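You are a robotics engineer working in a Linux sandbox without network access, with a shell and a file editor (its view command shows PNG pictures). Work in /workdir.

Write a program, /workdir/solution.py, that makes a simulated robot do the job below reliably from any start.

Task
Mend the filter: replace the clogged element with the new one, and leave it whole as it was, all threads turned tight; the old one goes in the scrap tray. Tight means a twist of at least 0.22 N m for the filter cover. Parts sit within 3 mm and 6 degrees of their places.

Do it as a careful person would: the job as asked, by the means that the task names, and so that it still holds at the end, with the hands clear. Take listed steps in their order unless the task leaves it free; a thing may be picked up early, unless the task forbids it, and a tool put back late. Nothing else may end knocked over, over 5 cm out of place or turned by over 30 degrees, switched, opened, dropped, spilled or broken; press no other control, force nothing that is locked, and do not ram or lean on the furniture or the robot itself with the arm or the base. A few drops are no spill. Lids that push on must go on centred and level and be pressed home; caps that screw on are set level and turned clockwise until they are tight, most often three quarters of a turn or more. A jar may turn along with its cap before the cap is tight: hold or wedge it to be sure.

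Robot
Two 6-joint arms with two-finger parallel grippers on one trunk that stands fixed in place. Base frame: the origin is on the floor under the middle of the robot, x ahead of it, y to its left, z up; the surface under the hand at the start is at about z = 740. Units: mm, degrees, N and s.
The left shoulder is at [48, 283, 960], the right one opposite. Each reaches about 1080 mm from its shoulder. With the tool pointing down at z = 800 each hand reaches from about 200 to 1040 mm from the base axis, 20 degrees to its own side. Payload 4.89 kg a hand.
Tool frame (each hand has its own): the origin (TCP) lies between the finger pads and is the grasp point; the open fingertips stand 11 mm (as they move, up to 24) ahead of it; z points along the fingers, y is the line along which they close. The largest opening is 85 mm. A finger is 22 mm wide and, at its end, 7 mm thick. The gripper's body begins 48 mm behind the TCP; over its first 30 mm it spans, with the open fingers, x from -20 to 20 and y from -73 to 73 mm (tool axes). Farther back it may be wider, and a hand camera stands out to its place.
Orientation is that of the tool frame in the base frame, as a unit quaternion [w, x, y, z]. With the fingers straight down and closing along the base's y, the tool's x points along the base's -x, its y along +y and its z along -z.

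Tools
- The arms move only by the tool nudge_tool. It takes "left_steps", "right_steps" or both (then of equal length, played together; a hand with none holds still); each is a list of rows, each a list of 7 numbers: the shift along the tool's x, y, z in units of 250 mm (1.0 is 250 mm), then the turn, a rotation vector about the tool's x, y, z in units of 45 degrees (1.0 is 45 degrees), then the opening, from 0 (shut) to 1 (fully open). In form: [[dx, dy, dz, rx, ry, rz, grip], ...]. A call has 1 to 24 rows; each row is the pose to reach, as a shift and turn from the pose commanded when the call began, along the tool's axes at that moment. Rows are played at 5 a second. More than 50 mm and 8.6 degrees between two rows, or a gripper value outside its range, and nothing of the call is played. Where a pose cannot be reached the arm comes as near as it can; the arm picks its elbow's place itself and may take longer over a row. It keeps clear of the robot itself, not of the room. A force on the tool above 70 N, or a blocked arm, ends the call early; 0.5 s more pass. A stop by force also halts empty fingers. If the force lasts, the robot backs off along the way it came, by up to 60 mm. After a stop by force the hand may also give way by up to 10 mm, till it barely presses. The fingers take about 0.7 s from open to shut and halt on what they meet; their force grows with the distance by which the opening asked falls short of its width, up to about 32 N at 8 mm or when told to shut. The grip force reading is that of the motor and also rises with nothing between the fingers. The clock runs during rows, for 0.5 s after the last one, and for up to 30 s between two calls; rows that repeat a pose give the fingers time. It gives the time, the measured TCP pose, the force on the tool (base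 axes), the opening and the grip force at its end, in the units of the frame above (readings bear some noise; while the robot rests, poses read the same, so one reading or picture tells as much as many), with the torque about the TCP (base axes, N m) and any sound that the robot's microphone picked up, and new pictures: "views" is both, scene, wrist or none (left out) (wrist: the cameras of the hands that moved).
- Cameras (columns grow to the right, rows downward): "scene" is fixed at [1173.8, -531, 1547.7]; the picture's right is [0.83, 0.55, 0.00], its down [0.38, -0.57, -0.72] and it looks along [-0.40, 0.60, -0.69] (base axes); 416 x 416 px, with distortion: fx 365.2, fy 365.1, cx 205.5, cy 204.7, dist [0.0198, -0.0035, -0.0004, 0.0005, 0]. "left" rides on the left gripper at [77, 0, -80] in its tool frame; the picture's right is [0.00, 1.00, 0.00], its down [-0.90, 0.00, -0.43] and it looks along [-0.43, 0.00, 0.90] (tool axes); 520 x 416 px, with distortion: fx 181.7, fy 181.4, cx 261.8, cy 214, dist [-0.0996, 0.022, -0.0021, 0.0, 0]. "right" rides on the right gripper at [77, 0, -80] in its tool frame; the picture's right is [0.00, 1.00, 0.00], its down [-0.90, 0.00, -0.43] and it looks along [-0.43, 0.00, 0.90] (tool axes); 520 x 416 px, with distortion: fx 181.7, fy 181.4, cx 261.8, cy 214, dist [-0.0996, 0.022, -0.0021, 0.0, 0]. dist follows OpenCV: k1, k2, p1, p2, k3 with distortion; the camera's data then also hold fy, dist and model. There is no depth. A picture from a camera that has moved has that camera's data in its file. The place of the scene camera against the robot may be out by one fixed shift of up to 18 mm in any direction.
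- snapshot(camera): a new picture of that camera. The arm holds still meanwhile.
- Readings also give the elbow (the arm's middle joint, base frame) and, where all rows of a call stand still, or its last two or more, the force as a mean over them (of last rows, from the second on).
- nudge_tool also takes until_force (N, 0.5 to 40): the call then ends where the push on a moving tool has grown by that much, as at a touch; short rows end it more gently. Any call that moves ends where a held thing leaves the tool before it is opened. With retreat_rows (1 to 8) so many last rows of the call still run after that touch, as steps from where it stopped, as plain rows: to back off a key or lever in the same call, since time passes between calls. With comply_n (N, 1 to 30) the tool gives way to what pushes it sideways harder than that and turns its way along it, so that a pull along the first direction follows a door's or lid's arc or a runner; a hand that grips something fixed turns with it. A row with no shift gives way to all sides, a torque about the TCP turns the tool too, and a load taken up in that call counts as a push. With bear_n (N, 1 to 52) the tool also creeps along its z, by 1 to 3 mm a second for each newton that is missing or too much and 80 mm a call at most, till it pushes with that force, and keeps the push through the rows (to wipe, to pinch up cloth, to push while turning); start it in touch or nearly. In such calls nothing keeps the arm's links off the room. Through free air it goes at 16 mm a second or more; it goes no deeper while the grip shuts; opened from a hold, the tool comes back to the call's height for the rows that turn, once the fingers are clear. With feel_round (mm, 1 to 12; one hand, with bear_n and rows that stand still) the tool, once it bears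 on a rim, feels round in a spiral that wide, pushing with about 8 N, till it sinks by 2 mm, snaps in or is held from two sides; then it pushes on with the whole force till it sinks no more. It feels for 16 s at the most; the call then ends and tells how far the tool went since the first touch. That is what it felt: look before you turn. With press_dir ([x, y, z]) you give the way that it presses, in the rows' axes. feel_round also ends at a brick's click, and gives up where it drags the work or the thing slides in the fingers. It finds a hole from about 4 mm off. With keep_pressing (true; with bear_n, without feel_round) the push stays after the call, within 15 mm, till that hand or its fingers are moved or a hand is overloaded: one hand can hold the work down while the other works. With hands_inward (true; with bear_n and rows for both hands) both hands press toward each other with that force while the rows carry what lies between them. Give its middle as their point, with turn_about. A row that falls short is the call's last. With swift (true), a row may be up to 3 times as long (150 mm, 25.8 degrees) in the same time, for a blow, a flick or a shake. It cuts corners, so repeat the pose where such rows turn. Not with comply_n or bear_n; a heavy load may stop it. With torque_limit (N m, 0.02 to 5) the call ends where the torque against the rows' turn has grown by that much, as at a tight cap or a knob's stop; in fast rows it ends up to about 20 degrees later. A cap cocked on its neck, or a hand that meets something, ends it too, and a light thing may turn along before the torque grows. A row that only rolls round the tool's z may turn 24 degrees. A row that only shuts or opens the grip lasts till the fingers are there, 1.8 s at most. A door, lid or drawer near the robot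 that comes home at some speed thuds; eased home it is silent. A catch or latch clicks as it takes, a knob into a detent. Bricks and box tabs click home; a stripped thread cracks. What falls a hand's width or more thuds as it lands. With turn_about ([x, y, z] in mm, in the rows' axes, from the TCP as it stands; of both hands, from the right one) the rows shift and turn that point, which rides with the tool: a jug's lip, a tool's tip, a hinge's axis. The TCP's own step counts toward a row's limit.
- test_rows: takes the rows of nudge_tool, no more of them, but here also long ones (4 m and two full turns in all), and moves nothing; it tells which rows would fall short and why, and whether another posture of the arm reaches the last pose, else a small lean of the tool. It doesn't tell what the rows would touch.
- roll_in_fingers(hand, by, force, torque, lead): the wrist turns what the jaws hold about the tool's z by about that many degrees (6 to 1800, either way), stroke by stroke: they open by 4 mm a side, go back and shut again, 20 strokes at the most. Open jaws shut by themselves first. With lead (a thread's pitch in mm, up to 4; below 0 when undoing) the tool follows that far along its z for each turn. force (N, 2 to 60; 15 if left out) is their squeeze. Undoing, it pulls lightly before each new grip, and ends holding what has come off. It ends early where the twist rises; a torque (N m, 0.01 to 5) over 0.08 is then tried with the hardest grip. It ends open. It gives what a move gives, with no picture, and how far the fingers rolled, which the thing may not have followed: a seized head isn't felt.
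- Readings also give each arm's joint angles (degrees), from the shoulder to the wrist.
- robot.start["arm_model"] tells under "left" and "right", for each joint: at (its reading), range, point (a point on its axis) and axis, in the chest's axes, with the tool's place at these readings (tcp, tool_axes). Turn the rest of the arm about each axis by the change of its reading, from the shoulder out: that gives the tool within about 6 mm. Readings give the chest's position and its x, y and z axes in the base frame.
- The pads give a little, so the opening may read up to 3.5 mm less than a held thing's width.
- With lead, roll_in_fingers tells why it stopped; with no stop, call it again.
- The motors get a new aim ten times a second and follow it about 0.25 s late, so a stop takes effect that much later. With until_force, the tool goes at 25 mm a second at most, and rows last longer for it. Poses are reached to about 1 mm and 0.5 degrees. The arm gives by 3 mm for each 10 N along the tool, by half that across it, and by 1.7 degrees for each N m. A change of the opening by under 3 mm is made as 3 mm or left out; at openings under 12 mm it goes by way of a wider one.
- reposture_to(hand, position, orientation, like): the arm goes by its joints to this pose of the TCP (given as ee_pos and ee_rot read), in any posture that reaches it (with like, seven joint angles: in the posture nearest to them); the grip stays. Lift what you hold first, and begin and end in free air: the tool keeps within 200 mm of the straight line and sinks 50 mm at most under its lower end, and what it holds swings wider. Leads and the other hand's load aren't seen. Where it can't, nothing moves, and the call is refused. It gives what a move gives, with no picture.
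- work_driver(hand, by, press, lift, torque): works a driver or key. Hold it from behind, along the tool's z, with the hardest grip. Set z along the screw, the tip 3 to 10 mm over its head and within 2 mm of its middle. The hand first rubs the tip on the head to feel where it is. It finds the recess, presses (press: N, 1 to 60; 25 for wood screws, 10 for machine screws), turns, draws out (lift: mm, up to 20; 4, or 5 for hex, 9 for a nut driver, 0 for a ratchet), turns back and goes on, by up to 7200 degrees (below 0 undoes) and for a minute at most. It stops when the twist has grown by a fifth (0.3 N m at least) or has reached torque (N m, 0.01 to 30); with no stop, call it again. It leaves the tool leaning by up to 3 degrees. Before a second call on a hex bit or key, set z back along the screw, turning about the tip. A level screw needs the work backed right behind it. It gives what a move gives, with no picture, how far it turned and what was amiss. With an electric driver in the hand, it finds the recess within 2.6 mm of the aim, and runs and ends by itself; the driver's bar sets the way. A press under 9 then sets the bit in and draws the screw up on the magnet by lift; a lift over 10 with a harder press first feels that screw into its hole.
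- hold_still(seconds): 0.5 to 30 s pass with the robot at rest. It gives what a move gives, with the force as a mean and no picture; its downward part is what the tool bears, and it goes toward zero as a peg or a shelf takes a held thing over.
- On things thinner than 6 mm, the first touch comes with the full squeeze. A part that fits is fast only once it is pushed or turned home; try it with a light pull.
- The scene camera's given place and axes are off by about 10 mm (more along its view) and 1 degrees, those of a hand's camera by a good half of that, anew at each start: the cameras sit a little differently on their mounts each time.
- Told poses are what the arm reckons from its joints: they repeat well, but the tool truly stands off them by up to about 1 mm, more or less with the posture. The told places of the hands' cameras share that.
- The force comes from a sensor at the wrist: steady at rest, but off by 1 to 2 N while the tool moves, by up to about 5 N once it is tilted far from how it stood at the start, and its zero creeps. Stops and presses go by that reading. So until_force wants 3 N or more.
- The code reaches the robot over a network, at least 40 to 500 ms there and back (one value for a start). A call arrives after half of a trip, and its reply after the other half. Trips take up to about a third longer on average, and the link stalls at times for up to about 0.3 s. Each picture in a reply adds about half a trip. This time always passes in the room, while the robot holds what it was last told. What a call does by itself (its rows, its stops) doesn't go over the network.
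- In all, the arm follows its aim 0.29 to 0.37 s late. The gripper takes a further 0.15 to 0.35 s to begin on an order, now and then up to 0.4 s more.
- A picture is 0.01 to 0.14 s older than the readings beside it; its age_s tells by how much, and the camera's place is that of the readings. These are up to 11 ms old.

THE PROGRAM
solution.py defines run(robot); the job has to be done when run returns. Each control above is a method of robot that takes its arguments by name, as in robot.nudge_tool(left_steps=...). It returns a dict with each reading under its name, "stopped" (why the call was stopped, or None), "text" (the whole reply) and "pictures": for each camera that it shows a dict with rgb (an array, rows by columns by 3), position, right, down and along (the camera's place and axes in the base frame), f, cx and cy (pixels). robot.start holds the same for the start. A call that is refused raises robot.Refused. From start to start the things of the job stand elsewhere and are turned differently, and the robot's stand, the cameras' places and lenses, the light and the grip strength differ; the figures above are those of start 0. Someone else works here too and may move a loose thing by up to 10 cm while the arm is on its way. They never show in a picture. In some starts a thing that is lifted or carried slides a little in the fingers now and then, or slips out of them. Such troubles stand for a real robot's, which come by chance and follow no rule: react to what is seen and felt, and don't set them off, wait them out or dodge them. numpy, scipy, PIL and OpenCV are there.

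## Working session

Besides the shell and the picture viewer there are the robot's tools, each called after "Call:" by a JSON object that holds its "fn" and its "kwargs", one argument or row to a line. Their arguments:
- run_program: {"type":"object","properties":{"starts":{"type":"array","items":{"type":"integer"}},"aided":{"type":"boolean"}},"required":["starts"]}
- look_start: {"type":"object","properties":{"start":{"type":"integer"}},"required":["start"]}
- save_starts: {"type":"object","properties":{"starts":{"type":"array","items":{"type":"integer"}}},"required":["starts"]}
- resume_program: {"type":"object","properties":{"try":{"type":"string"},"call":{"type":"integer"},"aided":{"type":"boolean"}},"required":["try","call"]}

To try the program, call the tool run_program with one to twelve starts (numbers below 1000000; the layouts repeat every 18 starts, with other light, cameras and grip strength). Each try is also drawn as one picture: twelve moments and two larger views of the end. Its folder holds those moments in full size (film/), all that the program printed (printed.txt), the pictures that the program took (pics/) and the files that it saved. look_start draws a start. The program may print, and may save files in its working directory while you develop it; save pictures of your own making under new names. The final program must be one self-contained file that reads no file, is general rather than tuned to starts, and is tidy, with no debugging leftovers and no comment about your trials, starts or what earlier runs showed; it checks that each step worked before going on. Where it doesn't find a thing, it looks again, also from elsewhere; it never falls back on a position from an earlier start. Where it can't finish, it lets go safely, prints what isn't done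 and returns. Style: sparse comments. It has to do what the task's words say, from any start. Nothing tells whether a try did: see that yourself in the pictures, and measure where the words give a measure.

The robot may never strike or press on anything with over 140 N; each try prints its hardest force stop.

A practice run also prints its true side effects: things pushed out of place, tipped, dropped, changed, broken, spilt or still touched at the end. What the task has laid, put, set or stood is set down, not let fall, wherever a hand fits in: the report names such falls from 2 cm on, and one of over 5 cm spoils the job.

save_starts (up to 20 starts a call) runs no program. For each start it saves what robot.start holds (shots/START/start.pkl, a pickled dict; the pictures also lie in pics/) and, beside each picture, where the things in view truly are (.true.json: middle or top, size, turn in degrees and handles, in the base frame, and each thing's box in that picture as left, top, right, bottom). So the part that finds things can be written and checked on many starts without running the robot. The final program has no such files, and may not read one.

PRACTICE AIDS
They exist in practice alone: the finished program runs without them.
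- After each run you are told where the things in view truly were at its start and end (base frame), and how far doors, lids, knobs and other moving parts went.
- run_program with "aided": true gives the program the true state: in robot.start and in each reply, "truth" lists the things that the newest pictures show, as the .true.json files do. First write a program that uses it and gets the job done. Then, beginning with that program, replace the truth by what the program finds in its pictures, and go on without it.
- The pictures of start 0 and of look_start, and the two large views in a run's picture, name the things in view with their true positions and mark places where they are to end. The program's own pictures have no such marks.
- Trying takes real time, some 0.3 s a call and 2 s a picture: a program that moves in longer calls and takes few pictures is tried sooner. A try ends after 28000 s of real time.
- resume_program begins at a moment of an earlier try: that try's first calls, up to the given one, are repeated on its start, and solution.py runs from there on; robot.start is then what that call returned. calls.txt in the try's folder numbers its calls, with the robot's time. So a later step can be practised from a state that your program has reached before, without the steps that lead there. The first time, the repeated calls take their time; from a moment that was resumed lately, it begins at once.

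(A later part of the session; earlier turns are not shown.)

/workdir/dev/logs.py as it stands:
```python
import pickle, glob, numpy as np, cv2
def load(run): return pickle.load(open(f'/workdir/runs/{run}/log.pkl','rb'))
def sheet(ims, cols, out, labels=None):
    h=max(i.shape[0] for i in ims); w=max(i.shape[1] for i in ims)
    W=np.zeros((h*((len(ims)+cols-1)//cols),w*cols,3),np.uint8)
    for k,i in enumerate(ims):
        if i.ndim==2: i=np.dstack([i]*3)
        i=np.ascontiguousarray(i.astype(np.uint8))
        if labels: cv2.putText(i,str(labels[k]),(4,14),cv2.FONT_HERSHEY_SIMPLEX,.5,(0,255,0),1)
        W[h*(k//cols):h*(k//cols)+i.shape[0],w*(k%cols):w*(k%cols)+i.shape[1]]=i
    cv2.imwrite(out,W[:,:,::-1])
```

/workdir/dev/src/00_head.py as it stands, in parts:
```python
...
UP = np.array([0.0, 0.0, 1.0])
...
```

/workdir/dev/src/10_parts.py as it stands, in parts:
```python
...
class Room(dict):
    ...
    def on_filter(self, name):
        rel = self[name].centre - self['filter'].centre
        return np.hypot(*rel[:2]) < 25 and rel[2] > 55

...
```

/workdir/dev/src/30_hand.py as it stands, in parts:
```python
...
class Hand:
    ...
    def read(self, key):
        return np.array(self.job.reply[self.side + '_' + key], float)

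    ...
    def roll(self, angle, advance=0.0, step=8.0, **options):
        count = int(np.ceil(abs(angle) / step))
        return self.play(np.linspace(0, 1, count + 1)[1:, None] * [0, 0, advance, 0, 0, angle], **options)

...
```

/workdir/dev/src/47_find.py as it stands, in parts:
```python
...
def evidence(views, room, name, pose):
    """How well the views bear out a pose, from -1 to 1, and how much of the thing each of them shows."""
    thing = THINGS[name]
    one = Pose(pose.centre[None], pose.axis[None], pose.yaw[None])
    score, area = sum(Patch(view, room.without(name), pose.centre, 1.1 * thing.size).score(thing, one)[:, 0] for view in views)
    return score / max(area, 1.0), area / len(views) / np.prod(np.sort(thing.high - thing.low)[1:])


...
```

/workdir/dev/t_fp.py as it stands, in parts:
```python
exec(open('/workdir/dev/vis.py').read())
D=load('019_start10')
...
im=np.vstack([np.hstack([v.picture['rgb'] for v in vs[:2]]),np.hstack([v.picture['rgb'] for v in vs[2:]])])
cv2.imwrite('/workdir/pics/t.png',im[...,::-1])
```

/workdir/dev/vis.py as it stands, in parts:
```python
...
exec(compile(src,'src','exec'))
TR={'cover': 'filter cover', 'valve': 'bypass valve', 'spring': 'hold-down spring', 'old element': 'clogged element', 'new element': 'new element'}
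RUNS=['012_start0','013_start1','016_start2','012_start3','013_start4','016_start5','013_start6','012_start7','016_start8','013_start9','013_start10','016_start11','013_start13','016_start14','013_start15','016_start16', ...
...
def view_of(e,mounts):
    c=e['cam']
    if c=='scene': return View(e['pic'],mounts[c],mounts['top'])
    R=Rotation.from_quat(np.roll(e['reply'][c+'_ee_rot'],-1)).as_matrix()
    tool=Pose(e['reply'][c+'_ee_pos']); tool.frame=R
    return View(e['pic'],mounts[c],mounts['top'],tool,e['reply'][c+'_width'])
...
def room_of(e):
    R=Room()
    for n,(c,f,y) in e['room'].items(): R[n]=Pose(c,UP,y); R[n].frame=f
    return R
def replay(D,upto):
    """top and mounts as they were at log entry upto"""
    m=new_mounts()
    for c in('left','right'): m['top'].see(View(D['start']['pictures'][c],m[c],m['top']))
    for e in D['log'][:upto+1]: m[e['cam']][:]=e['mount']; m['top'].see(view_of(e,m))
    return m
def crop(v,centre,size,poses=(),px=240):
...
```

```bash
cd /workdir; for s in 16 15 14; do echo == $s; awk '/FORCED/{p=1} p' runs/020_start$s/trace.txt | cut -c1-200 | grep -v 'look #' | grep -v 'turn_cover\|grip_cover' | head -90; done
```

```text
== 16
  397   FORCED DROP valve [818.9  19.6 895.3 -18.8   0.2]
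  397   !! Dropped  [818.9  19.6 895.3 -18.8   0.2]
  397 recover 
  397   let_go 
  402 search ['valve', 'spring']
  402   spot valve: [713.3 129.4 753. ] t0 off [0.3 0.4 0. ] true t0 0.78 0.69
  402   spot spring: [633.7 113.3 750.5] t90 h-97 off [-1.3  0.3 -0.5] true t90 0.81 0.53
  402   examine valve
  419     valve: [714.1 129.1 753. ] t180 off [1.1 0.1 0. ] true t0 | spring: [633.7 113.3 750.5] t90 h-97 off [-1.3  0.3 -0.5] true t90
  419   examine spring
  434     spring: [634.4 113.6 750.5] t90 h86 off [-0.6  0.6 -0.5] true t90
  434 check 
  450     confirm tray: tray: [ 810.4 -239.6  740. ] t0 off [  0.4   0.4 -16. ] true t0 q 0.96 0.83
  450     confirm old element: old element: [ 811.  -239.6  784.1] t0 off [-0.  -0.6  0.1] true t0 q 0.50 0.80
  450 check 
  464     confirm new element: new element: None true [820.0, 10.0, 806.0] t0 q 0.00 0.00
  466 search ['new element']
  466   spot new element none 
  470   spot new element none 
  475   spot new element: [820.8  10.8 806. ] t0 off [0.8 0.8 0. ] true t0 0.25 0.17
  475   examine new element
  490     new element: [821.2  10.8 805.7] t0 off [ 1.2  0.8 -0.3] true t0
  490 bring_near new element
  490   take new element left pick [821.2  10.8 846.7 -19.3   0. ] place [850.8 160.8 821.1  -8.9   0. ] tilt 0.0 cost 79
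  499       confirm new element: new element: [821.2  11.  805.7] t0 off [ 1.2  1.  -0.3] true t0 q 0.38 0.18
  507       note_grip new element: held [ 0.   0.3 41.4] pitch 0.0 w 38.9 true [ 1.1 -0.4 41.1] t0
  510   set_down  left pick [821.2  10.8 846.7 -19.3   0. ] place [850.8 160.8 821.1  -8.9   0. ] tilt 0.0 cost 79
  521     confirm new element: new element: [851.  161.1 780.1] t0 off [0.  1.1 0.1] true t0 q 0.82 0.74
  521 install new element
  521   take new element left pick [851.  161.1 820.8  -8.9   0. ] place [820.8  10.8 846.8 -19.3   0. ] tilt 0.0 cost 2
  525       confirm new element: new element: [851.5 161.  780.1] t0 off [0.5 1.  0.1] true t0 q 0.83 0.77
  534       note_grip new element: held [ 0.   0.3 40.8] pitch -0.2 w 38.9 true [ 0.3 -0.6 40.9] t0
  538   insert  left pick [851.  161.1 820.8  -8.9   0. ] place [820.8  10.8 846.8 -19.3   0. ] tilt 0.0 cost 2
  540       check_grip : held [ 1.5  0.3 40.3] pitch -1.7 w 38.9 true [ 0.9 -0.  40.8] t0
  550       sink : False at [821.5  10.3 902.4 -19.5   1.9] f [ 0.8 -0.3  1.1]
  552       check_grip : held [ 1.5  0.3 40.3] pitch -1.7 w 38.9 true [ 1.   0.2 41. ] t1
  567       sink : True at [819.7  10.9 899.8 -19.3   1.5] f [ 1.3 -0.4 -0.7]
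  579       sink : False at [820.2  10.2 858.1 -19.3   1.4] f [-0.6 -0.1  2.3]
  581       check_grip : held [ 1.5  0.3 40.3] pitch -1.7 w 38.9 true [ 0.6 -0.8 41.1] t2
  592       sink : True at [819.3  11.  856.  -19.3   1.9] f [ 0.9 -0.2 -1. ]
  597 check 
  607     confirm new element: new element: [820.5  11.3 806.4] t0 off [0.5 0.3 0.4] true t0 q 0.38 0.20
  607 install valve
  607   bring_near valve
  607     take valve left pick [718.2 146.5 763.3  76.8 -60. ] place [730.8 180.5 773.4  90.   30. ] tilt 90 cost 344
  614         confirm valve: valve: [714.1 128.4 753. ] t180 off [ 1.1 -0.6  0. ] true t0 q 0.66 0.82
  624         note_grip valve: held [-0.2  0.3 20.9] pitch -119.9 w 31.9 true [ 0.   0.9 21.3] t0
  625     set_down  left pick [718.2 146.5 763.3  76.8 -60. ] place [730.8 180.5 773.4  90.   30. ] tilt 90 cost 344
  635       confirm valve: valve: [723.5 192.5 755.5] t90 h90 off [ 0.5  1.5 -0.5] true t90 q 0.53 0.79
  635 install valve
  635   bring_near valve
  635     take valve left pick [723.5 207.1 765.7  89.9 -55. ] place [870.7 162.3 767.6  -8.6  35. ] tilt 0.0 cost 270
  641         confirm valve: valve: [723.9 190.2 755.5] t90 h90 off [ 0.9 -0.8 -0.5] true t90 q 0.56 0.68
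  651         note_grip valve: held [ 0.1  0.2 17.5] pitch -34.7 w 31.1 true [ 0.6  0.2 17.4] t90
  652     set_down  left pick [723.5 207.1 765.7  89.9 -55. ] place [870.7 162.3 767.6  -8.6  35. ] tilt 0.0 cost 270
  664       confirm valve: valve: [882.1 160.4 753. ] t0 off [158.1 -29.6  -3. ] true t90 q 0.69 0.75
  664 install valve
  664   take valve left pick [882.1 160.4 773.1  -8.6   0. ] place [820.7  11.  871.1 -19.3   0. ] tilt 0.0 cost 2
  668       confirm valve: valve: [880.9 160.7 753. ] t0 off [156.9 -29.3  -3. ] true t90 q 0.74 0.84
  680       note_grip valve: held [ 0.2  0.3 20.2] pitch 0.0 w 31.1 true [ 1.1  0.  20.2] t180
  684   insert  left pick [882.1 160.4 773.1  -8.6   0. ] place [820.7  11.  871.1 -19.3   0. ] tilt 0.0 cost 2
  686       check_grip : held [ 0.2  0.3 20.2] pitch 0.0 w 31.1 true [ 1.3  0.4 20.7] t180
  698       sink : True at [820.9  11.  875.  -19.2   0.2] f [ 0.9 -0.1  0.1]
  704 check 
  711     confirm valve: valve: [820.   10.5 851.4] t0 off [1.  0.5 0.4] true t180 q 0.73 0.83
  711 install spring
  711   bring_near spring
  711     !! Failed the spring cannot be brought where it has to go [ 821.    10.9  894.2 -139.1    0.1]
== 15
  427   FORCED DROP valve [769.4 -40.6 883.5  48.3   0.2]
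  427   !! Dropped  [769.4 -40.6 883.5  48.3   0.2]
  427 recover 
  427   let_go 
  433 search ['valve', 'spring']
  433   spot valve: [687.7  19.3 755.5] t90 h-168 off [ 0.7  0.3 -0.5] true t90 0.86 0.54
  433   spot spring: [593.  158.2 750.5] t90 h-164 off [-2.   6.2 -0.5] true t90 0.77 0.77
  433   examine valve
  448     valve: [686.7  19.  755.5] t90 h-161 off [-0.3 -0.  -0.5] true t90 | spring: [593.  158.2 750.5] t90 h-164 off [-2.   6.2 -0.5] true t90
  448   examine spring
  463     spring: [594.4 152.7 750.5] t90 h146 off [-0.6  0.7 -0.5] true t90
  463 check 
  476     confirm tray: tray: [ 759.8 -289.4  740. ] t0 off [ -0.2   0.6 -16. ] true t0 q 0.97 0.87
  476     confirm old element: old element: [ 760.7 -290.1  784.1] t0 off [-0.3  0.9  0.1] true t0 q 0.35 0.76
  476 check 
  486     confirm new element: new element: [769.9 -39.7 806.2] t0 off [-0.1  0.3  0.2] true t0 q 0.46 0.20
  486 install valve
  486   bring_near valve
  486     take valve left pick [681.8  17.3 769.7  19.2  20. ] place [ 852.6  140.2  768.  -180.   -28. ] tilt 42 cost 429
  498         confirm valve: valve: [687.8  19.3 755.5] t90 h-160 off [ 0.8  0.3 -0.5] true t90 q 0.75 0.77
  509         note_grip valve: held [ 0.2  0.1 15.1] pitch 69.9 w 31.2 true [ 0.7 -0.7 14.3] t90
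  510     set_down  left pick [681.8  17.3 769.7  19.2  20. ] place [ 852.6  140.2  768.  -180.   -28. ] tilt 42 cost 429
  525       confirm valve: valve: [861.2 140.2 754.7] t42 h1 off [0.2 1.2 0.7] true t43 q 0.76 0.80
  525 install valve
  525   bring_near valve
  525     take valve left pick [864.3 140.2 771.9   0.8 -10. ] place [648.9  -0.6 767.8 -85.5  32. ] tilt 0.0 cost 196
  534         confirm valve: valve: [860.6 140.  754.7] t42 h-1 off [-0.4  1.   0.7] true t43 q 0.75 0.73
  540         note_grip valve: held [ 0.4  0.1 17.1] pitch -31.9 w 31.2 true [-0.1  0.2 17.8] t43
  542     set_down  left pick [864.3 140.2 771.9   0.8 -10. ] place [648.9  -0.6 767.8 -85.5  32. ] tilt 0.0 cost 196
  552       confirm valve: valve: [650.7  -9.8 753. ] t0 off [ 0.7  0.2 -0. ] true t0 q 0.72 0.75
  552 install valve
  552   take valve right pick [650.7  -9.8 773.1 -36.    0. ] place [769.8 -39.7 871.1 -11.4   0. ] tilt 0.0 cost 18
  564       confirm valve: valve: None true [617.0, 70.0, 753.0] t0 q 0.00 0.00
  564     !! Changed  [650.4  -9.3 804.3 -36.   -0.1]
  565 search ['valve']
  565   spot valve: [617.3  70.4 753. ] t0 off [0.3 0.4 0. ] true t0 0.85 0.73
  565   examine valve
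  578     valve: [617.2  70.1 753. ] t0 off [0.2 0.1 0. ] true t0 | spring: [594.4 152.7 750.5] t90 h146 off [-0.6  0.7 -0.5] true t90
  578 install valve
  578   take valve right pick [617.2  70.1 773.1  75.9   0. ] place [769.8 -39.7 871.1  78.6   0. ] tilt 0.0 cost 16
  584       confirm valve: valve: [617.4  70.3 753. ] t0 off [ 0.4  0.3 -0. ] true t0 q 0.77 0.82
  592       note_grip valve: held [-0.1 -0.2 20.5] pitch -0.1 w 32.0 true [ 0.3  0.2 20.5] t0
  596   insert  right pick [617.2  70.1 773.1  75.9   0. ] place [769.8 -39.7 871.1  78.6   0. ] tilt 0.0 cost 16
  597       check_grip : held [-0.1 -0.2 20.5] pitch -0.1 w 32.0 true [ 1.2 -0.1 20.3] t1
  616       sink : True at [769.  -40.1 875.3  78.3   0.2] f [-0.1  1.4  0.2]
  620 check 
  629     confirm valve: valve: [768.9 -40.1 851.3] t0 off [-0.1  0.9  0.3] true t0 q 0.86 0.81
  629 install spring
  629   bring_near spring
  629     take spring right pick [594.4 152.7 767.8 146.    0. ] place [619.7 200.2 767.8  45.    0. ] tilt 90 cost 64
  639         confirm spring: spring: [594.  153.4 750.5] t90 h148 off [-1.   1.4 -0.5] true t90 q 0.78 1.16
  647         note_grip spring: held [-0.  -0.2 17.1] pitch -90.1 w 21.2 true [ 1.5  0.1 16.6] t90
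  648     set_down  right pick [594.4 152.7 767.8 146.    0. ] place [619.7 200.2 767.8  45.    0. ] tilt 90 cost 64
  658       confirm spring: spring: [620.1 199.  750.5] t90 h44 off [ 1.1  1.  -0.5] true t90 q 0.68 1.17
  658 install spring
  658   bring_near spring
  658     take spring left pick [635.7 213.7 764.9  43.5 -55. ] place [648.   34.5 772.5 -83.3  35. ] tilt 0.0 cost 286
  668         confirm spring: spring: [619.  196.8 750.5] t90 h43 off [ 0.  -1.2 -0.5] true t90 q 0.68 1.13
  676         note_grip spring: held [ 0.6  0.1 25.2] pitch -35.1 w 20.8 true [ 0.5  0.8 24.2] t90
  677     set_down  left pick [635.7 213.7 764.9  43.5 -55. ] place [648.   34.5 772.5 -83.3  35. ] tilt 0.0 cost 286
  689       confirm spring: spring: [650.4  22.  751.1] t0 off [0.4 2.  0.1] true t0 q 0.73 1.18
  689 install spring
  689   take spring right pick [650.4  22.  769.4  56.4   0. ] place [768.9 -40.1 885.4  48.6   0. ] tilt 0.0 cost 11
  700       confirm spring: spring: [648.4  20.8 751.1] t0 off [-1.6  0.8  0.1] true t0 q 0.66 1.12
  707       note_grip spring: held [ 0.2 -0.2 18.7] pitch -0.1 w 21.2 true [ 0.  -2.1 18.8] t0
  711   insert  right pick [650.4  22.  769.4  56.4   0. ] place [768.9 -40.1 885.4  48.6   0. ] tilt 0.0 cost 11
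  711       check_grip : held [ 0.2 -0.2 18.7] pitch -0.1 w 21.2 true [ 34.5 128.3 147.6] t0
  725       sink : True at [769.5 -40.  891.1  48.8  -0.2] f [-0.5  1.2  0.2]
  730 check 
  738     confirm spring: spring: [770.4 -39.  865.1] t0 off [ 0.4  1.  -1.9] true t0 q 0.46 1.08
  738 install cover
  738   take cover right pick [739.7 139.2 796.4  30.7   0. ] place [769.7 -39.8 873.4  18.6   0. ] tilt 0.0 cost 2
  745       confirm cover: cover: [739.7 139.2 777.1] t0 off [-0.3  0.2  0.1] true t0 q 0.88 0.96
  752       note_grip cover: held [ 0.1 -0.2 19. ] pitch 0.1 w 59.6 true [-0.1 -0.7 19.1] t0
  758   insert  right pick [739.7 139.2 796.4  30.7   0. ] place [769.7 -39.8 873.4  18.6   0. ] tilt 0.0 cost 2
  759       check_grip : held [ 0.1 -0.2 19. ] pitch 0.1 w 59.6 true [ 0.1 -0.7 19.4] t0
  779       sink : True at [769.4 -39.3 874.   18.5  -0.2] f [-0.3  2.6 -1. ]
  781   screw_on 
  872     pull_tight 
  880       True twist 0.39
  883 check 
  891     confirm cover: cover: [769.9 -39.4 847.4] t0 off [-0.1  0.6 -0.6] true t0 q 0.66 0.91
== 14
  246     FORCED DROP valve [893.5 195.7 888.4   6.   -0. ]
  246     !! Dropped  [893.5 195.7 888.4   6.   -0. ]
  246 recover 
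  246   let_go 
  252 search ['valve', 'spring']
  252   spot valve: [938.5 276.7 754.7] t42 h-70 off [-0.5  0.7  0.7] true t42 0.78 0.65
  252   spot spring: [864.6 323.3 750.5] t90 h156 off [ 0.6  1.3 -0.5] true t0 0.94 0.91
  252   examine valve
  269     valve: [939.2 277.1 754.7] t42 h-76 off [0.2 1.1 0.7] true t42 | spring: [864.6 323.3 750.5] t90 h156 off [ 0.6  1.3 -0.5] true t0
  269   examine spring
  285     spring: [864.2 323.5 751.1] t0 off [0.2 1.5 0.1] true t0
  285 scrap old element
  285   take old element right pick [868.3  59.4 848.2  22.5  10. ] place [ 857.8 -189.2  826.3    6.8   10. ] tilt 0.0 cost 98
  298       confirm old element: old element: [869.9  59.6 806. ] t0 off [-0.1 -0.4 -0. ] true t0 q 0.48 0.17
  308       note_grip old element: held [ 5.1 -0.4 41.9] pitch -9.8 w 39.7 true [ 4.8  0.8 42. ] t0
  317     confirm tray: tray: [ 856.5 -190.1  740. ] t0 off [ -3.5  -0.1 -16. ] true t0 q 0.70 1.10
  317   set_down  right pick [868.3  59.4 848.2  22.5  10. ] place [ 854.1 -190.4  826.3    6.8   10. ] tilt 0.0 cost 98
  329 check 
  337     confirm tray: tray: [ 860.1 -190.3  740. ] t0 off [  0.1  -0.3 -16. ] true t0 q 0.96 0.81
  337     confirm old element: old element: [ 856.8 -190.2  784.1] t0 off [-0.2 -0.2  0.1] true t0 q 0.44 0.80
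  337 install new element
  337   take new element left pick [934.5 174.4 820.8  -7.2   0. ] place [870.5  60.3 846.8 -15.2   0. ] tilt 0.0 cost 21
  349       confirm new element: new element: [935.1 174.5 780.1] t0 off [1.1 0.5 0.1] true t0 q 0.84 0.80
  360       note_grip new element: held [ 0.8 -0.4 41.3] pitch 0.0 w 40.0 true [ 1.9 -1.3 41.4] t0
  364   insert  left pick [934.5 174.4 820.8  -7.2   0. ] place [870.5  60.3 846.8 -15.2   0. ] tilt 0.0 cost 21
  365       check_grip : held [ 2.  -0.4 40.7] pitch -2.0 w 39.7 true [ 2.  -0.9 41.4] t0
  383       sink : True at [870.6  60.3 900.2 -15.    2.1] f [-0.3  0.4  0.8]
  401       sink : True at [871.2  60.6 856.5 -14.9   1.9] f [-0.3 -0.3  1.1]
  407 check 
  418     confirm new element: new element: [870.8  60.1 806.5] t0 off [0.8 0.1 0.5] true t0 q 0.47 0.22
  418 install valve
  418   bring_near valve
  418     take valve left pick [939.2 277.1 773.4 104.3   0. ] place [931.2 252.8 766.9  87.  -42. ] tilt 0.0 cost 256
  424         confirm valve: valve: [939.4 277.5 754.7] t42 h-76 off [0.4 1.5 0.7] true t42 q 0.80 0.83
  434         note_grip valve: held [-0.2 -0.6 18.9] pitch 42.2 w 32.0 true [ 0.2  0.  19.6] t42
  435     set_down  left pick [939.2 277.1 773.4 104.3   0. ] place [931.2 252.8 766.9  87.  -42. ] tilt 0.0 cost 256
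  445       confirm valve: valve: [931.7 240.1 753. ] t0 off [ 0.7  1.1 -0. ] true t0 q 0.83 0.81
  445 install valve
  445   take valve left pick [931.7 240.1 773.1 -33.    0. ] place [870.7  60.2 871.1 -15.2   0. ] tilt 0.0 cost 8
  452       confirm valve: valve: [931.8 239.2 753. ] t0 off [ 0.8  0.2 -0. ] true t0 q 0.77 0.83
  460       note_grip valve: held [ 0.2 -0.4 19.9] pitch 0.2 w 31.2 true [ 0.5  0.  19.9] t0
  465   insert  left pick [931.7 240.1 773.1 -33.    0. ] place [870.7  60.2 871.1 -15.2   0. ] tilt 0.0 cost 8
  466       check_grip : held [ 0.2 -0.4 19.9] pitch 0.2 w 31.2 true [ 1.5 -1.1 19.5] t0
  479       sink : True at [870.8  60.4 875.2 -14.9  -0.3] f [-0.2  0.3  1.1]
  484 check 
  495     confirm valve: valve: [869.9  60.4 851.7] t0 off [0.9 0.4 0.7] true t0 q 0.86 0.82
  495 install spring
  495   take spring left pick [864.2 323.5 769.4 -72.3   0. ] place [869.9  60.4 885.4 -75.2   0. ] tilt 0.0 cost 21
  500       confirm spring: spring: [863.6 322.4 751.1] t0 off [-0.4  0.4  0.1] true t0 q 0.69 1.12
  511       note_grip spring: held [-0.5 -0.4 17.5] pitch -0.4 w 21.6 true [-1.   0.9 17.6] t0
  518   insert  left pick [864.2 323.5 769.4 -72.3   0. ] place [869.9  60.4 885.4 -75.2   0. ] tilt 0.0 cost 21
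  518       check_grip : held [-0.5 -0.4 17.5] pitch -0.4 w 21.6 true [254.2  60.4 147.3] t0
  537       sink : True at [870.5  61.7 890.3 -75.2   0.3] f [-0.7 -0.4  1.4]
  542 check 
  552     confirm spring: spring: [870.6  61.1 864.8] t0 off [ 0.6  1.1 -2.2] true t0 q 0.47 1.07
  552 install cover
  552   take cover left pick [841.6 240.1 796.4  -3.3   0. ] place [870.5  60.3 873.4 -15.2   0. ] tilt 0.0 cost 2
  557       confirm cover: cover: [841.7 240.  777.1] t0 off [0.7 0.  0.1] true t0 q 0.89 0.97
  567       note_grip cover: held [-0.2 -0.4 19.7] pitch -0.0 w 60.0 true [ 0.4 -0.3 19.8] t0
  574   insert  left pick [841.6 240.1 796.4  -3.3   0. ] place [870.5  60.3 873.4 -15.2   0. ] tilt 0.0 cost 2
  575       check_grip : held [ 0.7 -0.4 20.2] pitch -0.9 w 59.5 true [ 1.6 -1.5 20.4] t0
  596       sink : True at [871.   60.6 876.6 -15.6   0.6] f [-0.5  0.2  1. ]
  597   screw_on 
  692     pull_tight 
  701       True twist 0.38
  704 check 
  714     confirm cover: cover: [870.4  60.2 847.5] t0 off [ 0.4  0.2 -0.5] true t0 q 0.71 0.89
```

```bash
cd /workdir; grep -n 'look #' runs/020_start12/trace.txt | sed -n 20,42p; awk '$2>=303 && $2<=313' runs/020_start12/calls.txt | cut -c1-260 | head -20; head -3 runs/020_start12/calls.txt | cut -c1-300
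```

```text
61:  271       look #19 right [769.    9.7 846.2   6.9  -0.1]
66:  284 look #20 right [ 761.5 -234.6  900.1    3.7   -0.1]
70:  290     look #21 right [ 765.9 -227.3  837.8 -145.3   -0.1]
71:  294     look #22 right [ 765.6 -227.4  813.5  -55.3    0.3]
72:  300     look #23 right [ 765.5 -227.2  812.6   64.8   -0.1]
76:  305     look #24 right [ 766.6 -228.5  819.2   91.8   -0.2]
81:  315 look #25 right [ 766.4 -226.1  842.7   91.8    0.1]
85:  319     look #26 right [ 765.5 -224.6  838.3  155.    -0.1]
86:  324     look #27 right [ 766.3 -224.4  812.5   35.1   -0.3]
87:  330     look #28 right [ 766.  -224.4  813.9  -85.4    0. ]
91:  338     look #29 right [ 768.1 -227.   820.4   91.1    0.1]
96:  348 look #30 right [ 766.4 -225.8  842.8   91.7    0.2]
100:  352     look #31 right [ 766.1 -224.3  838.2  155.2   -0.2]
101:  357     look #32 right [ 767.1 -224.   813.    34.8    0.3]
102:  362     look #33 right [ 767.1 -224.2  812.7  -84.9    0.1]
106:  371     look #34 right [ 768.1 -226.6  819.1   91.1    0.2]
111:  380 look #35 right [ 765.6 -223.8  837.8   92.1    0.2]
115:  384     look #36 right [ 766.  -224.1  813.4   64.9   -0.1]
116:  389     look #37 right [ 766.5 -225.   813.6  -55.1   -0.3]
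117:  394     look #38 right [ 765.8 -224.9  837.6 -144.8    0.1]
121:  404     look #39 right [ 767.8 -228.   820.1   91.6   -0.2]
126:  413 look #40 right [ 767.2 -225.8  838.7   91.6    0.2]
130:  417     look #41 right [ 767.7 -223.8  838.1  154.9   -0.2]
165 304.0 s nudge_tool
166 305.2 s hold_still
167 305.3 s snapshot
168 306.4 s nudge_tool
169 307.2 s nudge_tool
170 308.1 s nudge_tool
171 311.2 s nudge_tool
172 312.3 s hold_still
1 1.5 s nudge_tool
2 2.4 s nudge_tool
3 4.5 s nudge_tool
```

```bash
cd /workdir; for d in runs/01[0-6]_*; do echo "$d: $(grep -i -h 'slip\|drop\|left the' $d/printed.txt | cut -c1-90 | head -4 | tr '\n' '|')"; done; for d in runs/01[89]_* runs/020_*; do echo "$d: $(grep -h -B3 '!! Dropped' $d/trace.txt | grep -o 'FORCED\|note_grip [a-z ]*' | tr '\n' '|')"; done
```

```text
runs/010_start0: 
runs/010_start12: 
runs/010_start13: 17 258.5 rel [-56. -27. -55.] 0 -92.0 0.0 stopped in row 4 (left hand): the held thing lef|
runs/010_start2: 
runs/010_start4: 2 261.0 rel [ 42.  22. -55.] 0 159.0 26.0 stopped in row 5 (left hand): the held thing lef|
runs/010_start8: 
runs/011_start0: 
runs/012_start0: 
runs/012_start3: 
runs/012_start7: dropped old element|
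runs/013_start1: 
runs/013_start10: dropped cover|
runs/013_start13: dropped cover|
runs/013_start15: 
runs/013_start17: 
runs/013_start4: dropped new element|
runs/013_start6: dropped new element|
runs/013_start9: 
runs/014_start11: 
runs/014_start14: 
runs/014_start16: 
runs/014_start2: 
runs/014_start5: 
runs/014_start8: 
runs/015_start11: 
runs/015_start14: 
runs/015_start16: 
runs/015_start2: 
runs/015_start5: 
runs/015_start8: 
runs/016_start11: 
runs/016_start14: 
runs/016_start16: 
runs/016_start2: 
runs/016_start5: 
runs/016_start8: 
runs/018_start0: 
runs/018_start1: 
runs/018_start3: 
runs/018_start4: 
runs/019_start10: note_grip new element|
runs/019_start11: 
runs/019_start2: 
runs/019_start5: 
runs/019_start6: 
runs/019_start7: note_grip new element|
runs/019_start8: 
runs/019_start9: 
runs/020_start12: note_grip old element|note_grip new element|note_grip valve|FORCED|
runs/020_start13: note_grip old element|
runs/020_start14: note_grip valve|FORCED|
runs/020_start15: note_grip valve|FORCED|
runs/020_start16: note_grip valve|FORCED|
runs/020_start9: 
```

```bash
cd /workdir; cat > dev/t_v.py <<'E'
exec(open('/workdir/dev/vis.py').read())
ims=[];labs=[]
for run in ('020_start16','020_start12','020_start15','020_start14'):
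    D=load(run); m=replay(D,len(D['log'])-1); k=0
    for i,e in enumerate(D['log']):
        t=e['truth'].get('bypass valve')
        if t and 'examine valve' in e['tag'] and k<6:
            v=view_of(e,m); ims.append(crop(v,np.array(t['centre'],float),28,px=170)); labs.append(f'{run[-2:]} #{i} t{t["tilt"]}'); k+=1
D=load('020_start16'); m=replay(D,len(D['log'])-1)
for i,e in enumerate(D['log']):
    t=e['truth'].get('bypass valve')
    if t and t['tilt']==180 and not e['load']:
        v=view_of(e,m); ims.append(crop(v,np.array(t['centre'],float),28,px=170)); labs.append(f'16 #{i} t{t["tilt"]}')
sheet(ims,6,'/workdir/pics/t.png',labs)
E
python dev/t_v.py
```

```text
(no output)
```

View /workdir/pics/t.png

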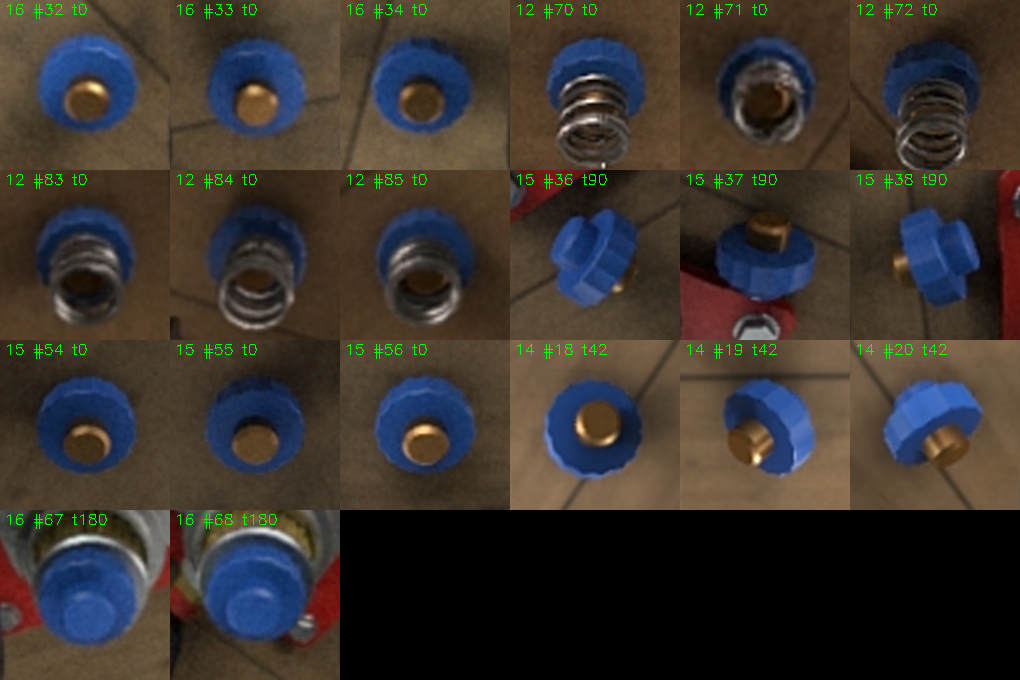

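```bash
cd /workdir; grep -B6 'held thing' runs/010_start4/printed.txt runs/010_start13/printed.txt | cut -c1-160; cat > dev/t_v.py <<'E'
exec(open('/workdir/dev/vis.py').read())
ims=[];labs=[]
for run,idx in (('020_start16',None),('020_start13',None),('020_start12',None)):
    D=load(run); m=replay(D,len(D['log'])-1); k=0
    for i,e in enumerate(D['log']):
        R=room_of(e)
        for n in ('new element','old element'):
            if n in R and R.on_filter(n) and not e['load'] and ('check' in e['tag'] or 'take '+n in e['tag']) and np.linalg.norm(np.array(e['reply'][e['cam']+'_ee_pos'])[:2]-R['filter'].centre[:2])<30 and 'cover' in R and not R.on_filter('cover') and k<8:
                v=view_of(e,m); q=evidence([v],R,n,R[n]); k+=1
                ims.append(crop(v,R[n].centre+30*UP,42,px=170)); labs.append(f'{run[-2:]} #{i} {q[0]:.2f} {q[1]:.2f}')
D=load('020_start12'); m=replay(D,len(D['log'])-1)
for i in (23,24,25,29,34,39):
    e=D['log'][i]; v=view_of(e,m); ims.append(crop(v,np.array([765,-232,765.]),75,px=170)); labs.append(f'12 #{i}')
sheet(ims,6,'/workdir/pics/t.png',labs)
E
python dev/t_v.py
```

```text
runs/010_start4/printed.txt-{'name': 'filter cover', 'centre': [770.0, 60.0, 848.0], 'size': [58.0, 58.0, 74.0], 'yaw': 84.0, 'tilt': 0, 'foot_top_z': [811.0, 8
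runs/010_start4/printed.txt-more pos [770.1, 60.2, 868.9] F [0.7, -0.1, 0.5] Tz 0.4 q 68.0 w 58.8  []
runs/010_start4/printed.txt-{'name': 'filter cover', 'centre': [770.0, 60.0, 848.0], 'size': [58.0, 58.0, 74.0], 'yaw': 81.0, 'tilt': 0, 'foot_top_z': [811.0, 8
runs/010_start4/printed.txt-[933. 159.   0.]
runs/010_start4/printed.txt-[933. 159.   0.]
runs/010_start4/printed.txt-0 256.2 rel [  0.   0. -42.] 0 161.0 39.9 None
runs/010_start4/printed.txt:2 261.0 rel [ 42.  22. -55.] 0 159.0 26.0 stopped in row 5 (left hand): the held thing left the tool; the commanded pose is now the 
--
runs/010_start13/printed.txt-{'name': 'filter cover', 'centre': [870.0, 60.0, 848.0], 'size': [58.0, 58.0, 74.0], 'yaw': 82.0, 'tilt': 0, 'foot_top_z': [811.0, 
runs/010_start13/printed.txt-more pos [869.7, 59.5, 868.8] F [0.1, 0.2, -0.6] Tz 0.41 q 63.8 w 58.8  []
runs/010_start13/printed.txt-{'name': 'filter cover', 'centre': [870.0, 60.0, 848.0], 'size': [58.0, 58.0, 74.0], 'yaw': 79.0, 'tilt': 0, 'foot_top_z': [811.0, 
runs/010_start13/printed.txt-[904. 234.   0.]
runs/010_start13/printed.txt-[904. 234.   0.]
runs/010_start13/printed.txt-0 228.4 rel [ -0.   0. -45.] 0 -89.0 38.9 None
runs/010_start13/printed.txt:17 258.5 rel [-56. -27. -55.] 0 -92.0 0.0 stopped in row 4 (left hand): the held thing left the tool; the commanded pose is now the
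```

View /workdir/pics/t.png

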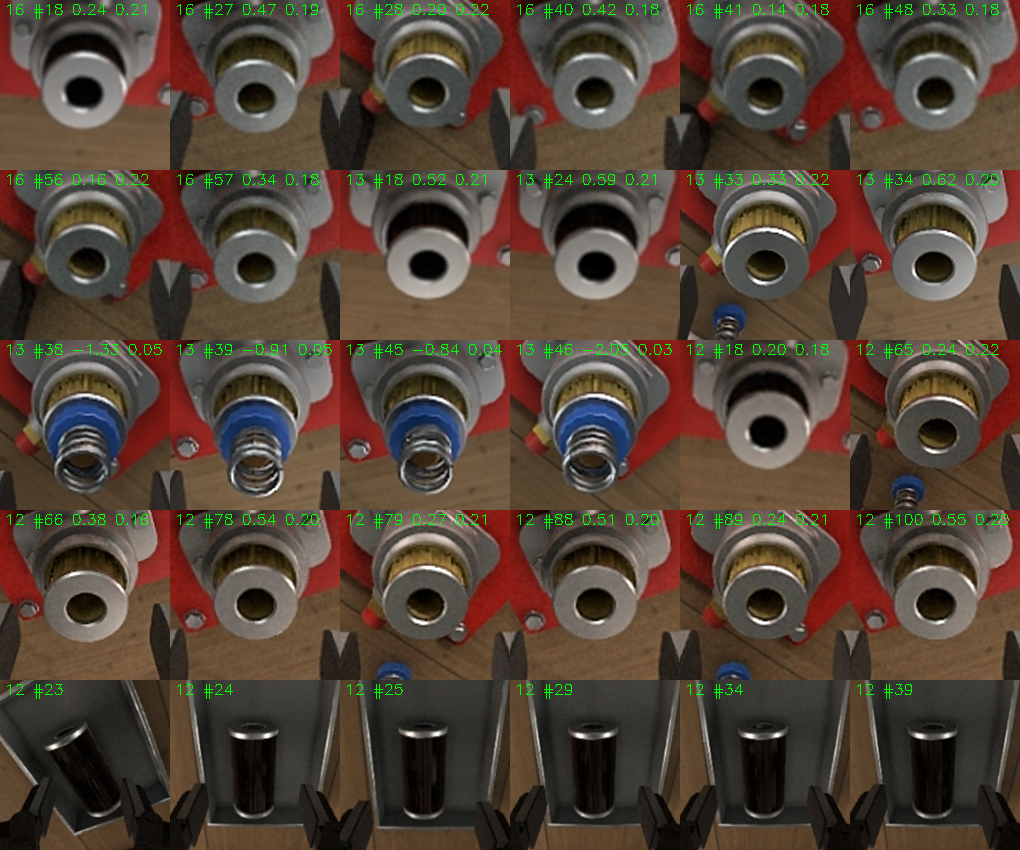

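```bash
cd /workdir; cp solution.py /tmp/sol_dev.py; cat > solution.py <<'E'
import numpy as np
def run(robot):
    r=robot.start
    print(r['right_ee_pos'], r['right_width'], r['right_elbow'], r['right_joint angles'])
    for i in range(24):
        r=robot.nudge_tool(right_steps=[[0,0,2/250,0,0,0,r['right_width']/85]]*3)
        print(r['right_ee_pos'], r['right_width'], r['right_mean force'], r['right_ft_torque'], r['stopped'])
        if abs(r['right_mean force'][2])>12: break
    robot.snapshot(camera='right'); robot.snapshot(camera='scene')
E
```

```text
(no output)
```

Call:
{"fn": "resume_program", "kwargs": {
  "try": "020_start12",
  "call": 170,
  "aided": true
}}

```text
start 12: the program ran to its end; ended at 339 s after 26 calls; force stops 0; side effects: none; picture: runs/021_start12/film.png
truly, at the start (base frame, mm): new element middle [736.0, 169.0, 780.0], turned -80.0 degrees; filter cover middle [770.0, 10.0, 848.0], turned 90.0 degrees; scrap tray top [760.0, -240.0, 744.0], turned 92.0 degrees; leaflet middle [504.0, 68.0, 873.0], turned 80.0 degrees; scrap tray middle [760.0, -240.0, 756.0], turned 92.0 degrees
truly, at the end (base frame, mm): new element middle [736.0, 169.0, 780.0], turned -80.0 degrees; bypass valve middle [650.0, -49.0, 753.0], turned 82.0 degrees; hold-down spring middle [649.0, -50.0, 769.0], turned 82.0 degrees; filter cover middle [860.0, 160.0, 777.0], turned 12.0 degrees; clogged element middle [768.0, -227.0, 764.0], turned -178.0 degrees; scrap tray top [761.0, -240.0, 744.0], turned 92.0 degrees; scrap tray middle [761.0, -240.0, 756.0], turned 92.0 degrees; wipes carton middle [430.0, 480.0, 795.0], turned 84.0 degrees; leaflet middle [504.0, 68.0, 873.0], turned 80.0 degrees
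[765.4, -225.3, 820.5] 65.2 [345.9, -388.0, 1272.1] [5.0, 42.7, 0.0, 79.7, 122.6, 90.3, -86.8]
[765.4, -225.5, 818.3] 65.2 [-0.35, -0.05, 0.25] [0.0, -0.05, 0.0] None
[765.4, -225.3, 816.4] 65.2 [-0.27, -0.24, 0.44] [0.05, -0.05, 0.01] None
[765.4, -225.3, 814.4] 65.2 [-0.21, -0.02, 0.48] [0.01, -0.04, 0.02] None
[765.4, -225.4, 812.6] 65.2 [-0.1, -0.04, 0.34] [0.0, 0.04, 0.02] None
[765.3, -225.4, 810.3] 65.2 [-0.08, 0.04, 0.42] [-0.01, -0.03, 0.02] None
[765.4, -225.4, 808.4] 65.2 [0.03, 0.14, 0.46] [0.03, -0.01, 0.01] None
[765.4, -225.3, 806.5] 65.2 [0.22, -0.05, 0.53] [0.01, 0.03, 0.02] None
[765.4, -225.6, 804.5] 65.2 [0.02, -0.26, 0.39] [0.05, 0.03, 0.02] None
[765.3, -225.3, 802.5] 65.2 [-0.21, -0.21, 0.62] [0.01, -0.04, 0.02] None
[765.3, -225.5, 800.3] 65.2 [-0.15, -0.05, 0.54] [0.0, -0.01, 0.02] None
[765.2, -225.5, 798.6] 65.2 [-0.04, 0.02, 0.58] [0.01, 0.01, 0.01] None
[765.3, -225.5, 796.5] 65.2 [-0.18, 0.08, 0.48] [0.01, -0.05, 0.02] None
[765.3, -225.6, 794.6] 65.2 [0.03, 0.04, 0.25] [-0.01, -0.01, 0.02] None
[765.3, -225.5, 792.5] 65.2 [0.11, 0.02, 0.42] [0.03, 0.03, 0.02] None
[765.4, -225.6, 790.4] 65.2 [0.26, -0.02, 0.42] [0.01, 0.04, 0.02] None
[765.3, -225.6, 788.4] 65.2 [0.06, 0.03, 0.32] [0.0, 0.03, 0.02] None
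[765.3, -225.6, 786.5] 65.2 [0.01, -0.2, 0.43] [0.02, -0.01, 0.01] None
[765.4, -225.8, 784.3] 65.2 [0.11, -0.08, 0.25] [0.0, 0.0, 0.02] None
[765.5, -225.8, 782.5] 65.2 [-0.02, -0.02, 0.34] [0.02, 0.0, 0.03] None
[765.4, -225.7, 780.5] 65.2 [-0.68, 0.12, 1.41] [-0.05, -0.04, 0.04] None
[765.1, -225.6, 778.6] 65.2 [-0.91, 0.09, 1.3] [-0.01, -0.06, 0.04] None
[765.2, -225.6, 776.1] 65.2 [0.05, -0.14, 0.43] [0.01, 0.0, 0.02] None
[765.3, -225.8, 774.1] 65.2 [-0.03, -0.11, 0.57] [0.05, -0.01, 0.01] None
[765.4, -225.8, 772.0] 65.2 [-0.14, 0.04, 0.39] [0.02, -0.01, 0.01] None
```

```bash
cd /workdir; ls runs/021_start12/pics | tail; python - <<'E'
import cv2,glob,numpy as np
f=sorted(glob.glob('/workdir/runs/021_start12/pics/*.png'))
r=cv2.imread([x for x in f if 'right' in x][-1]); s=cv2.imread([x for x in f if 'scene' in x][-1])
r=cv2.resize(r[130:416,110:410],None,fx=2.4,fy=2.4,interpolation=cv2.INTER_CUBIC)
r=(255*(r/255.)**0.55).astype(np.uint8)
s=cv2.resize(s[150:290,80:200],(int(120*r.shape[0]/140),r.shape[0]),interpolation=cv2.INTER_CUBIC)
cv2.imwrite('/workdir/pics/t.png',np.hstack([r,s]))
E
python - <<'E'
import pickle
D=pickle.load(open('/workdir/runs/020_start12/log.pkl','rb'))
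for i in (17,20,24,25,29,30,34,35,39,40,46):
    t=D['log'][i]['truth']; print(i,{k:(v.get('centre'),v.get('size')) for k,v in t.items() if 'tray' in k or 'clog' in k})
E
```

```text
234_right.json
234_right.png
235_scene.json
235_scene.png
17 {'clogged element': ([770.0, 10.0, 806.0], [39.0, 39.0, 80.0]), 'scrap tray': ([760.0, -240.0, 756.0], [150.0, 110.0, 32.0])}
20 {'clogged element': ([767.0, -228.0, 764.0], [39.0, 39.0, 80.0]), 'scrap tray': ([760.0, -240.0, 756.0], [150.0, 110.0, 32.0])}
24 {'clogged element': ([767.0, -228.0, 764.0], [39.0, 39.0, 80.0]), 'scrap tray': ([760.0, -240.0, 756.0], [150.0, 110.0, 32.0])}
25 {'clogged element': ([767.0, -228.0, 764.0], [39.0, 39.0, 80.0]), 'scrap tray': ([760.0, -240.0, 756.0], [150.0, 110.0, 32.0])}
29 {'clogged element': ([767.0, -228.0, 764.0], [39.0, 39.0, 80.0]), 'scrap tray': ([760.0, -240.0, 756.0], [150.0, 110.0, 32.0])}
30 {'clogged element': ([767.0, -228.0, 764.0], [39.0, 39.0, 80.0]), 'scrap tray': ([760.0, -240.0, 756.0], [150.0, 110.0, 32.0])}
34 {'clogged element': ([767.0, -228.0, 764.0], [39.0, 39.0, 80.0]), 'scrap tray': ([760.0, -240.0, 756.0], [150.0, 110.0, 32.0])}
35 {'clogged element': ([768.0, -227.0, 764.0], [39.0, 39.0, 80.0]), 'scrap tray': ([762.0, -240.0, 756.0], [150.0, 110.0, 32.0])}
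39 {'clogged element': ([768.0, -227.0, 764.0], [39.0, 39.0, 80.0]), 'scrap tray': ([762.0, -240.0, 756.0], [150.0, 110.0, 32.0])}
40 {'clogged element': ([769.0, -227.0, 764.0], [39.0, 39.0, 80.0]), 'scrap tray': ([763.0, -240.0, 756.0], [150.0, 110.0, 32.0])}
46 {'clogged element': ([762.0, -240.0, 805.0], [39.0, 39.0, 80.0]), 'scrap tray': ([763.0, -239.0, 756.0], [150.0, 110.0, 32.0])}
```

View /workdir/pics/t.png

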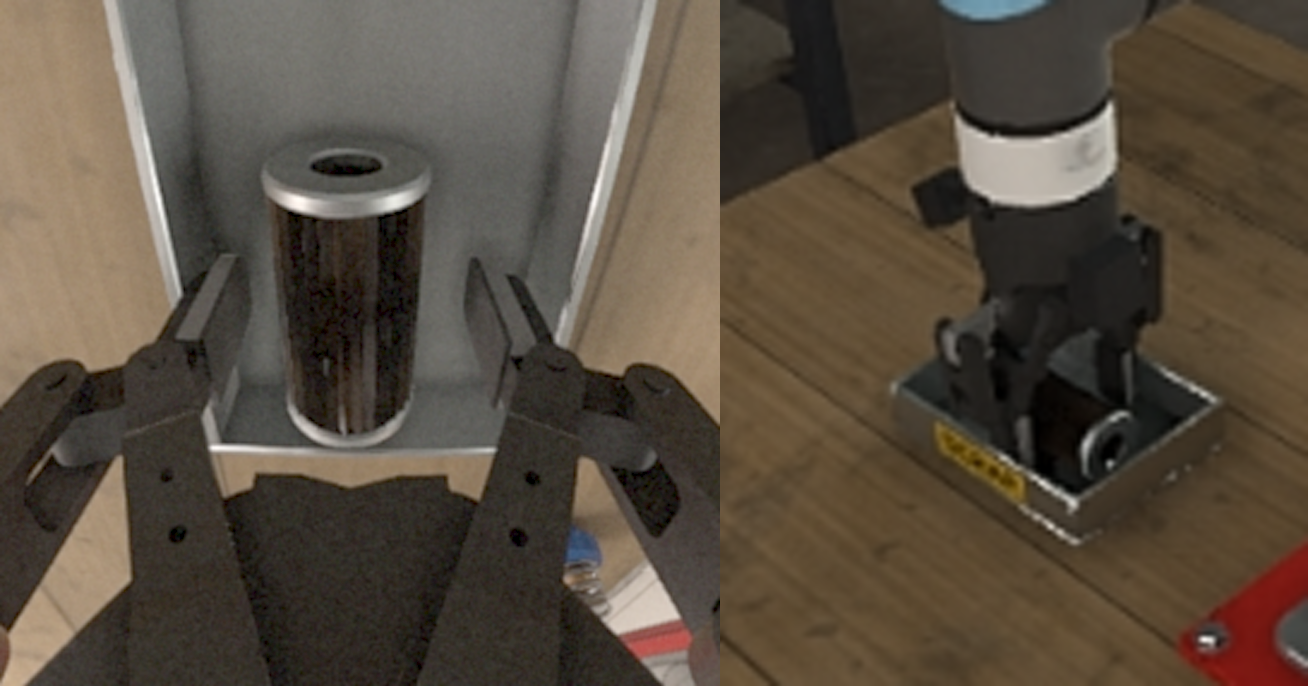

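```bash
cd /workdir; cp /tmp/sol_dev.py solution.py; cat > dev/t_slide.py <<'E'
exec(open('/workdir/dev/vis.py').read())
import os
for run in sorted(os.listdir('/workdir/runs')):
    if run[:3] not in('018','019','020') or not os.path.exists(f'/workdir/runs/{run}/log.pkl'): continue
    D=load(run); out=[]; first=None
    for i,e in enumerate(D['log']):
        if not e['load']: first=None; continue
        n=e['load'][0][0]; t=e['truth'].get(TR[n])
        if not t: continue
        c=e['cam']; R=Rotation.from_quat(np.roll(e['reply'][c+'_ee_rot'],-1)).as_matrix()
        p=(np.array(t['centre'])-e['reply'][c+'_ee_pos'])@R
        if 'take' in e['tag']: first=(p,t['tilt']); continue
        if first is not None and (np.abs(p-first[0]).max()>1.8 or abs(t['tilt']-first[1])>2): out.append(f"#{i} {n} {np.round(p-first[0],1)} dt {t['tilt']-first[1]}")
    print(run,out)
E
python dev/t_slide.py
```

```text
018_start0 []
018_start1 []
018_start3 []
018_start4 ['#33 valve [ 0.5 -0.5  2. ] dt 0']
019_start10 []
019_start11 []
019_start2 []
019_start5 []
019_start6 []
019_start7 []
019_start8 []
019_start9 []
020_start12 []
020_start13 ['#42 cover [-1.4  0.3 27.8] dt 5']
020_start14 []
020_start15 []
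020_start16 []
020_start9 ['#41 cover [ 0.2  0.1 -0.1] dt 3', '#43 cover [0.1 0.1 0.4] dt 4', '#44 cover [-0.3 -0.1  0.2] dt 3', '#45 cover [-0.6  0.3  0.6] dt 3']
```

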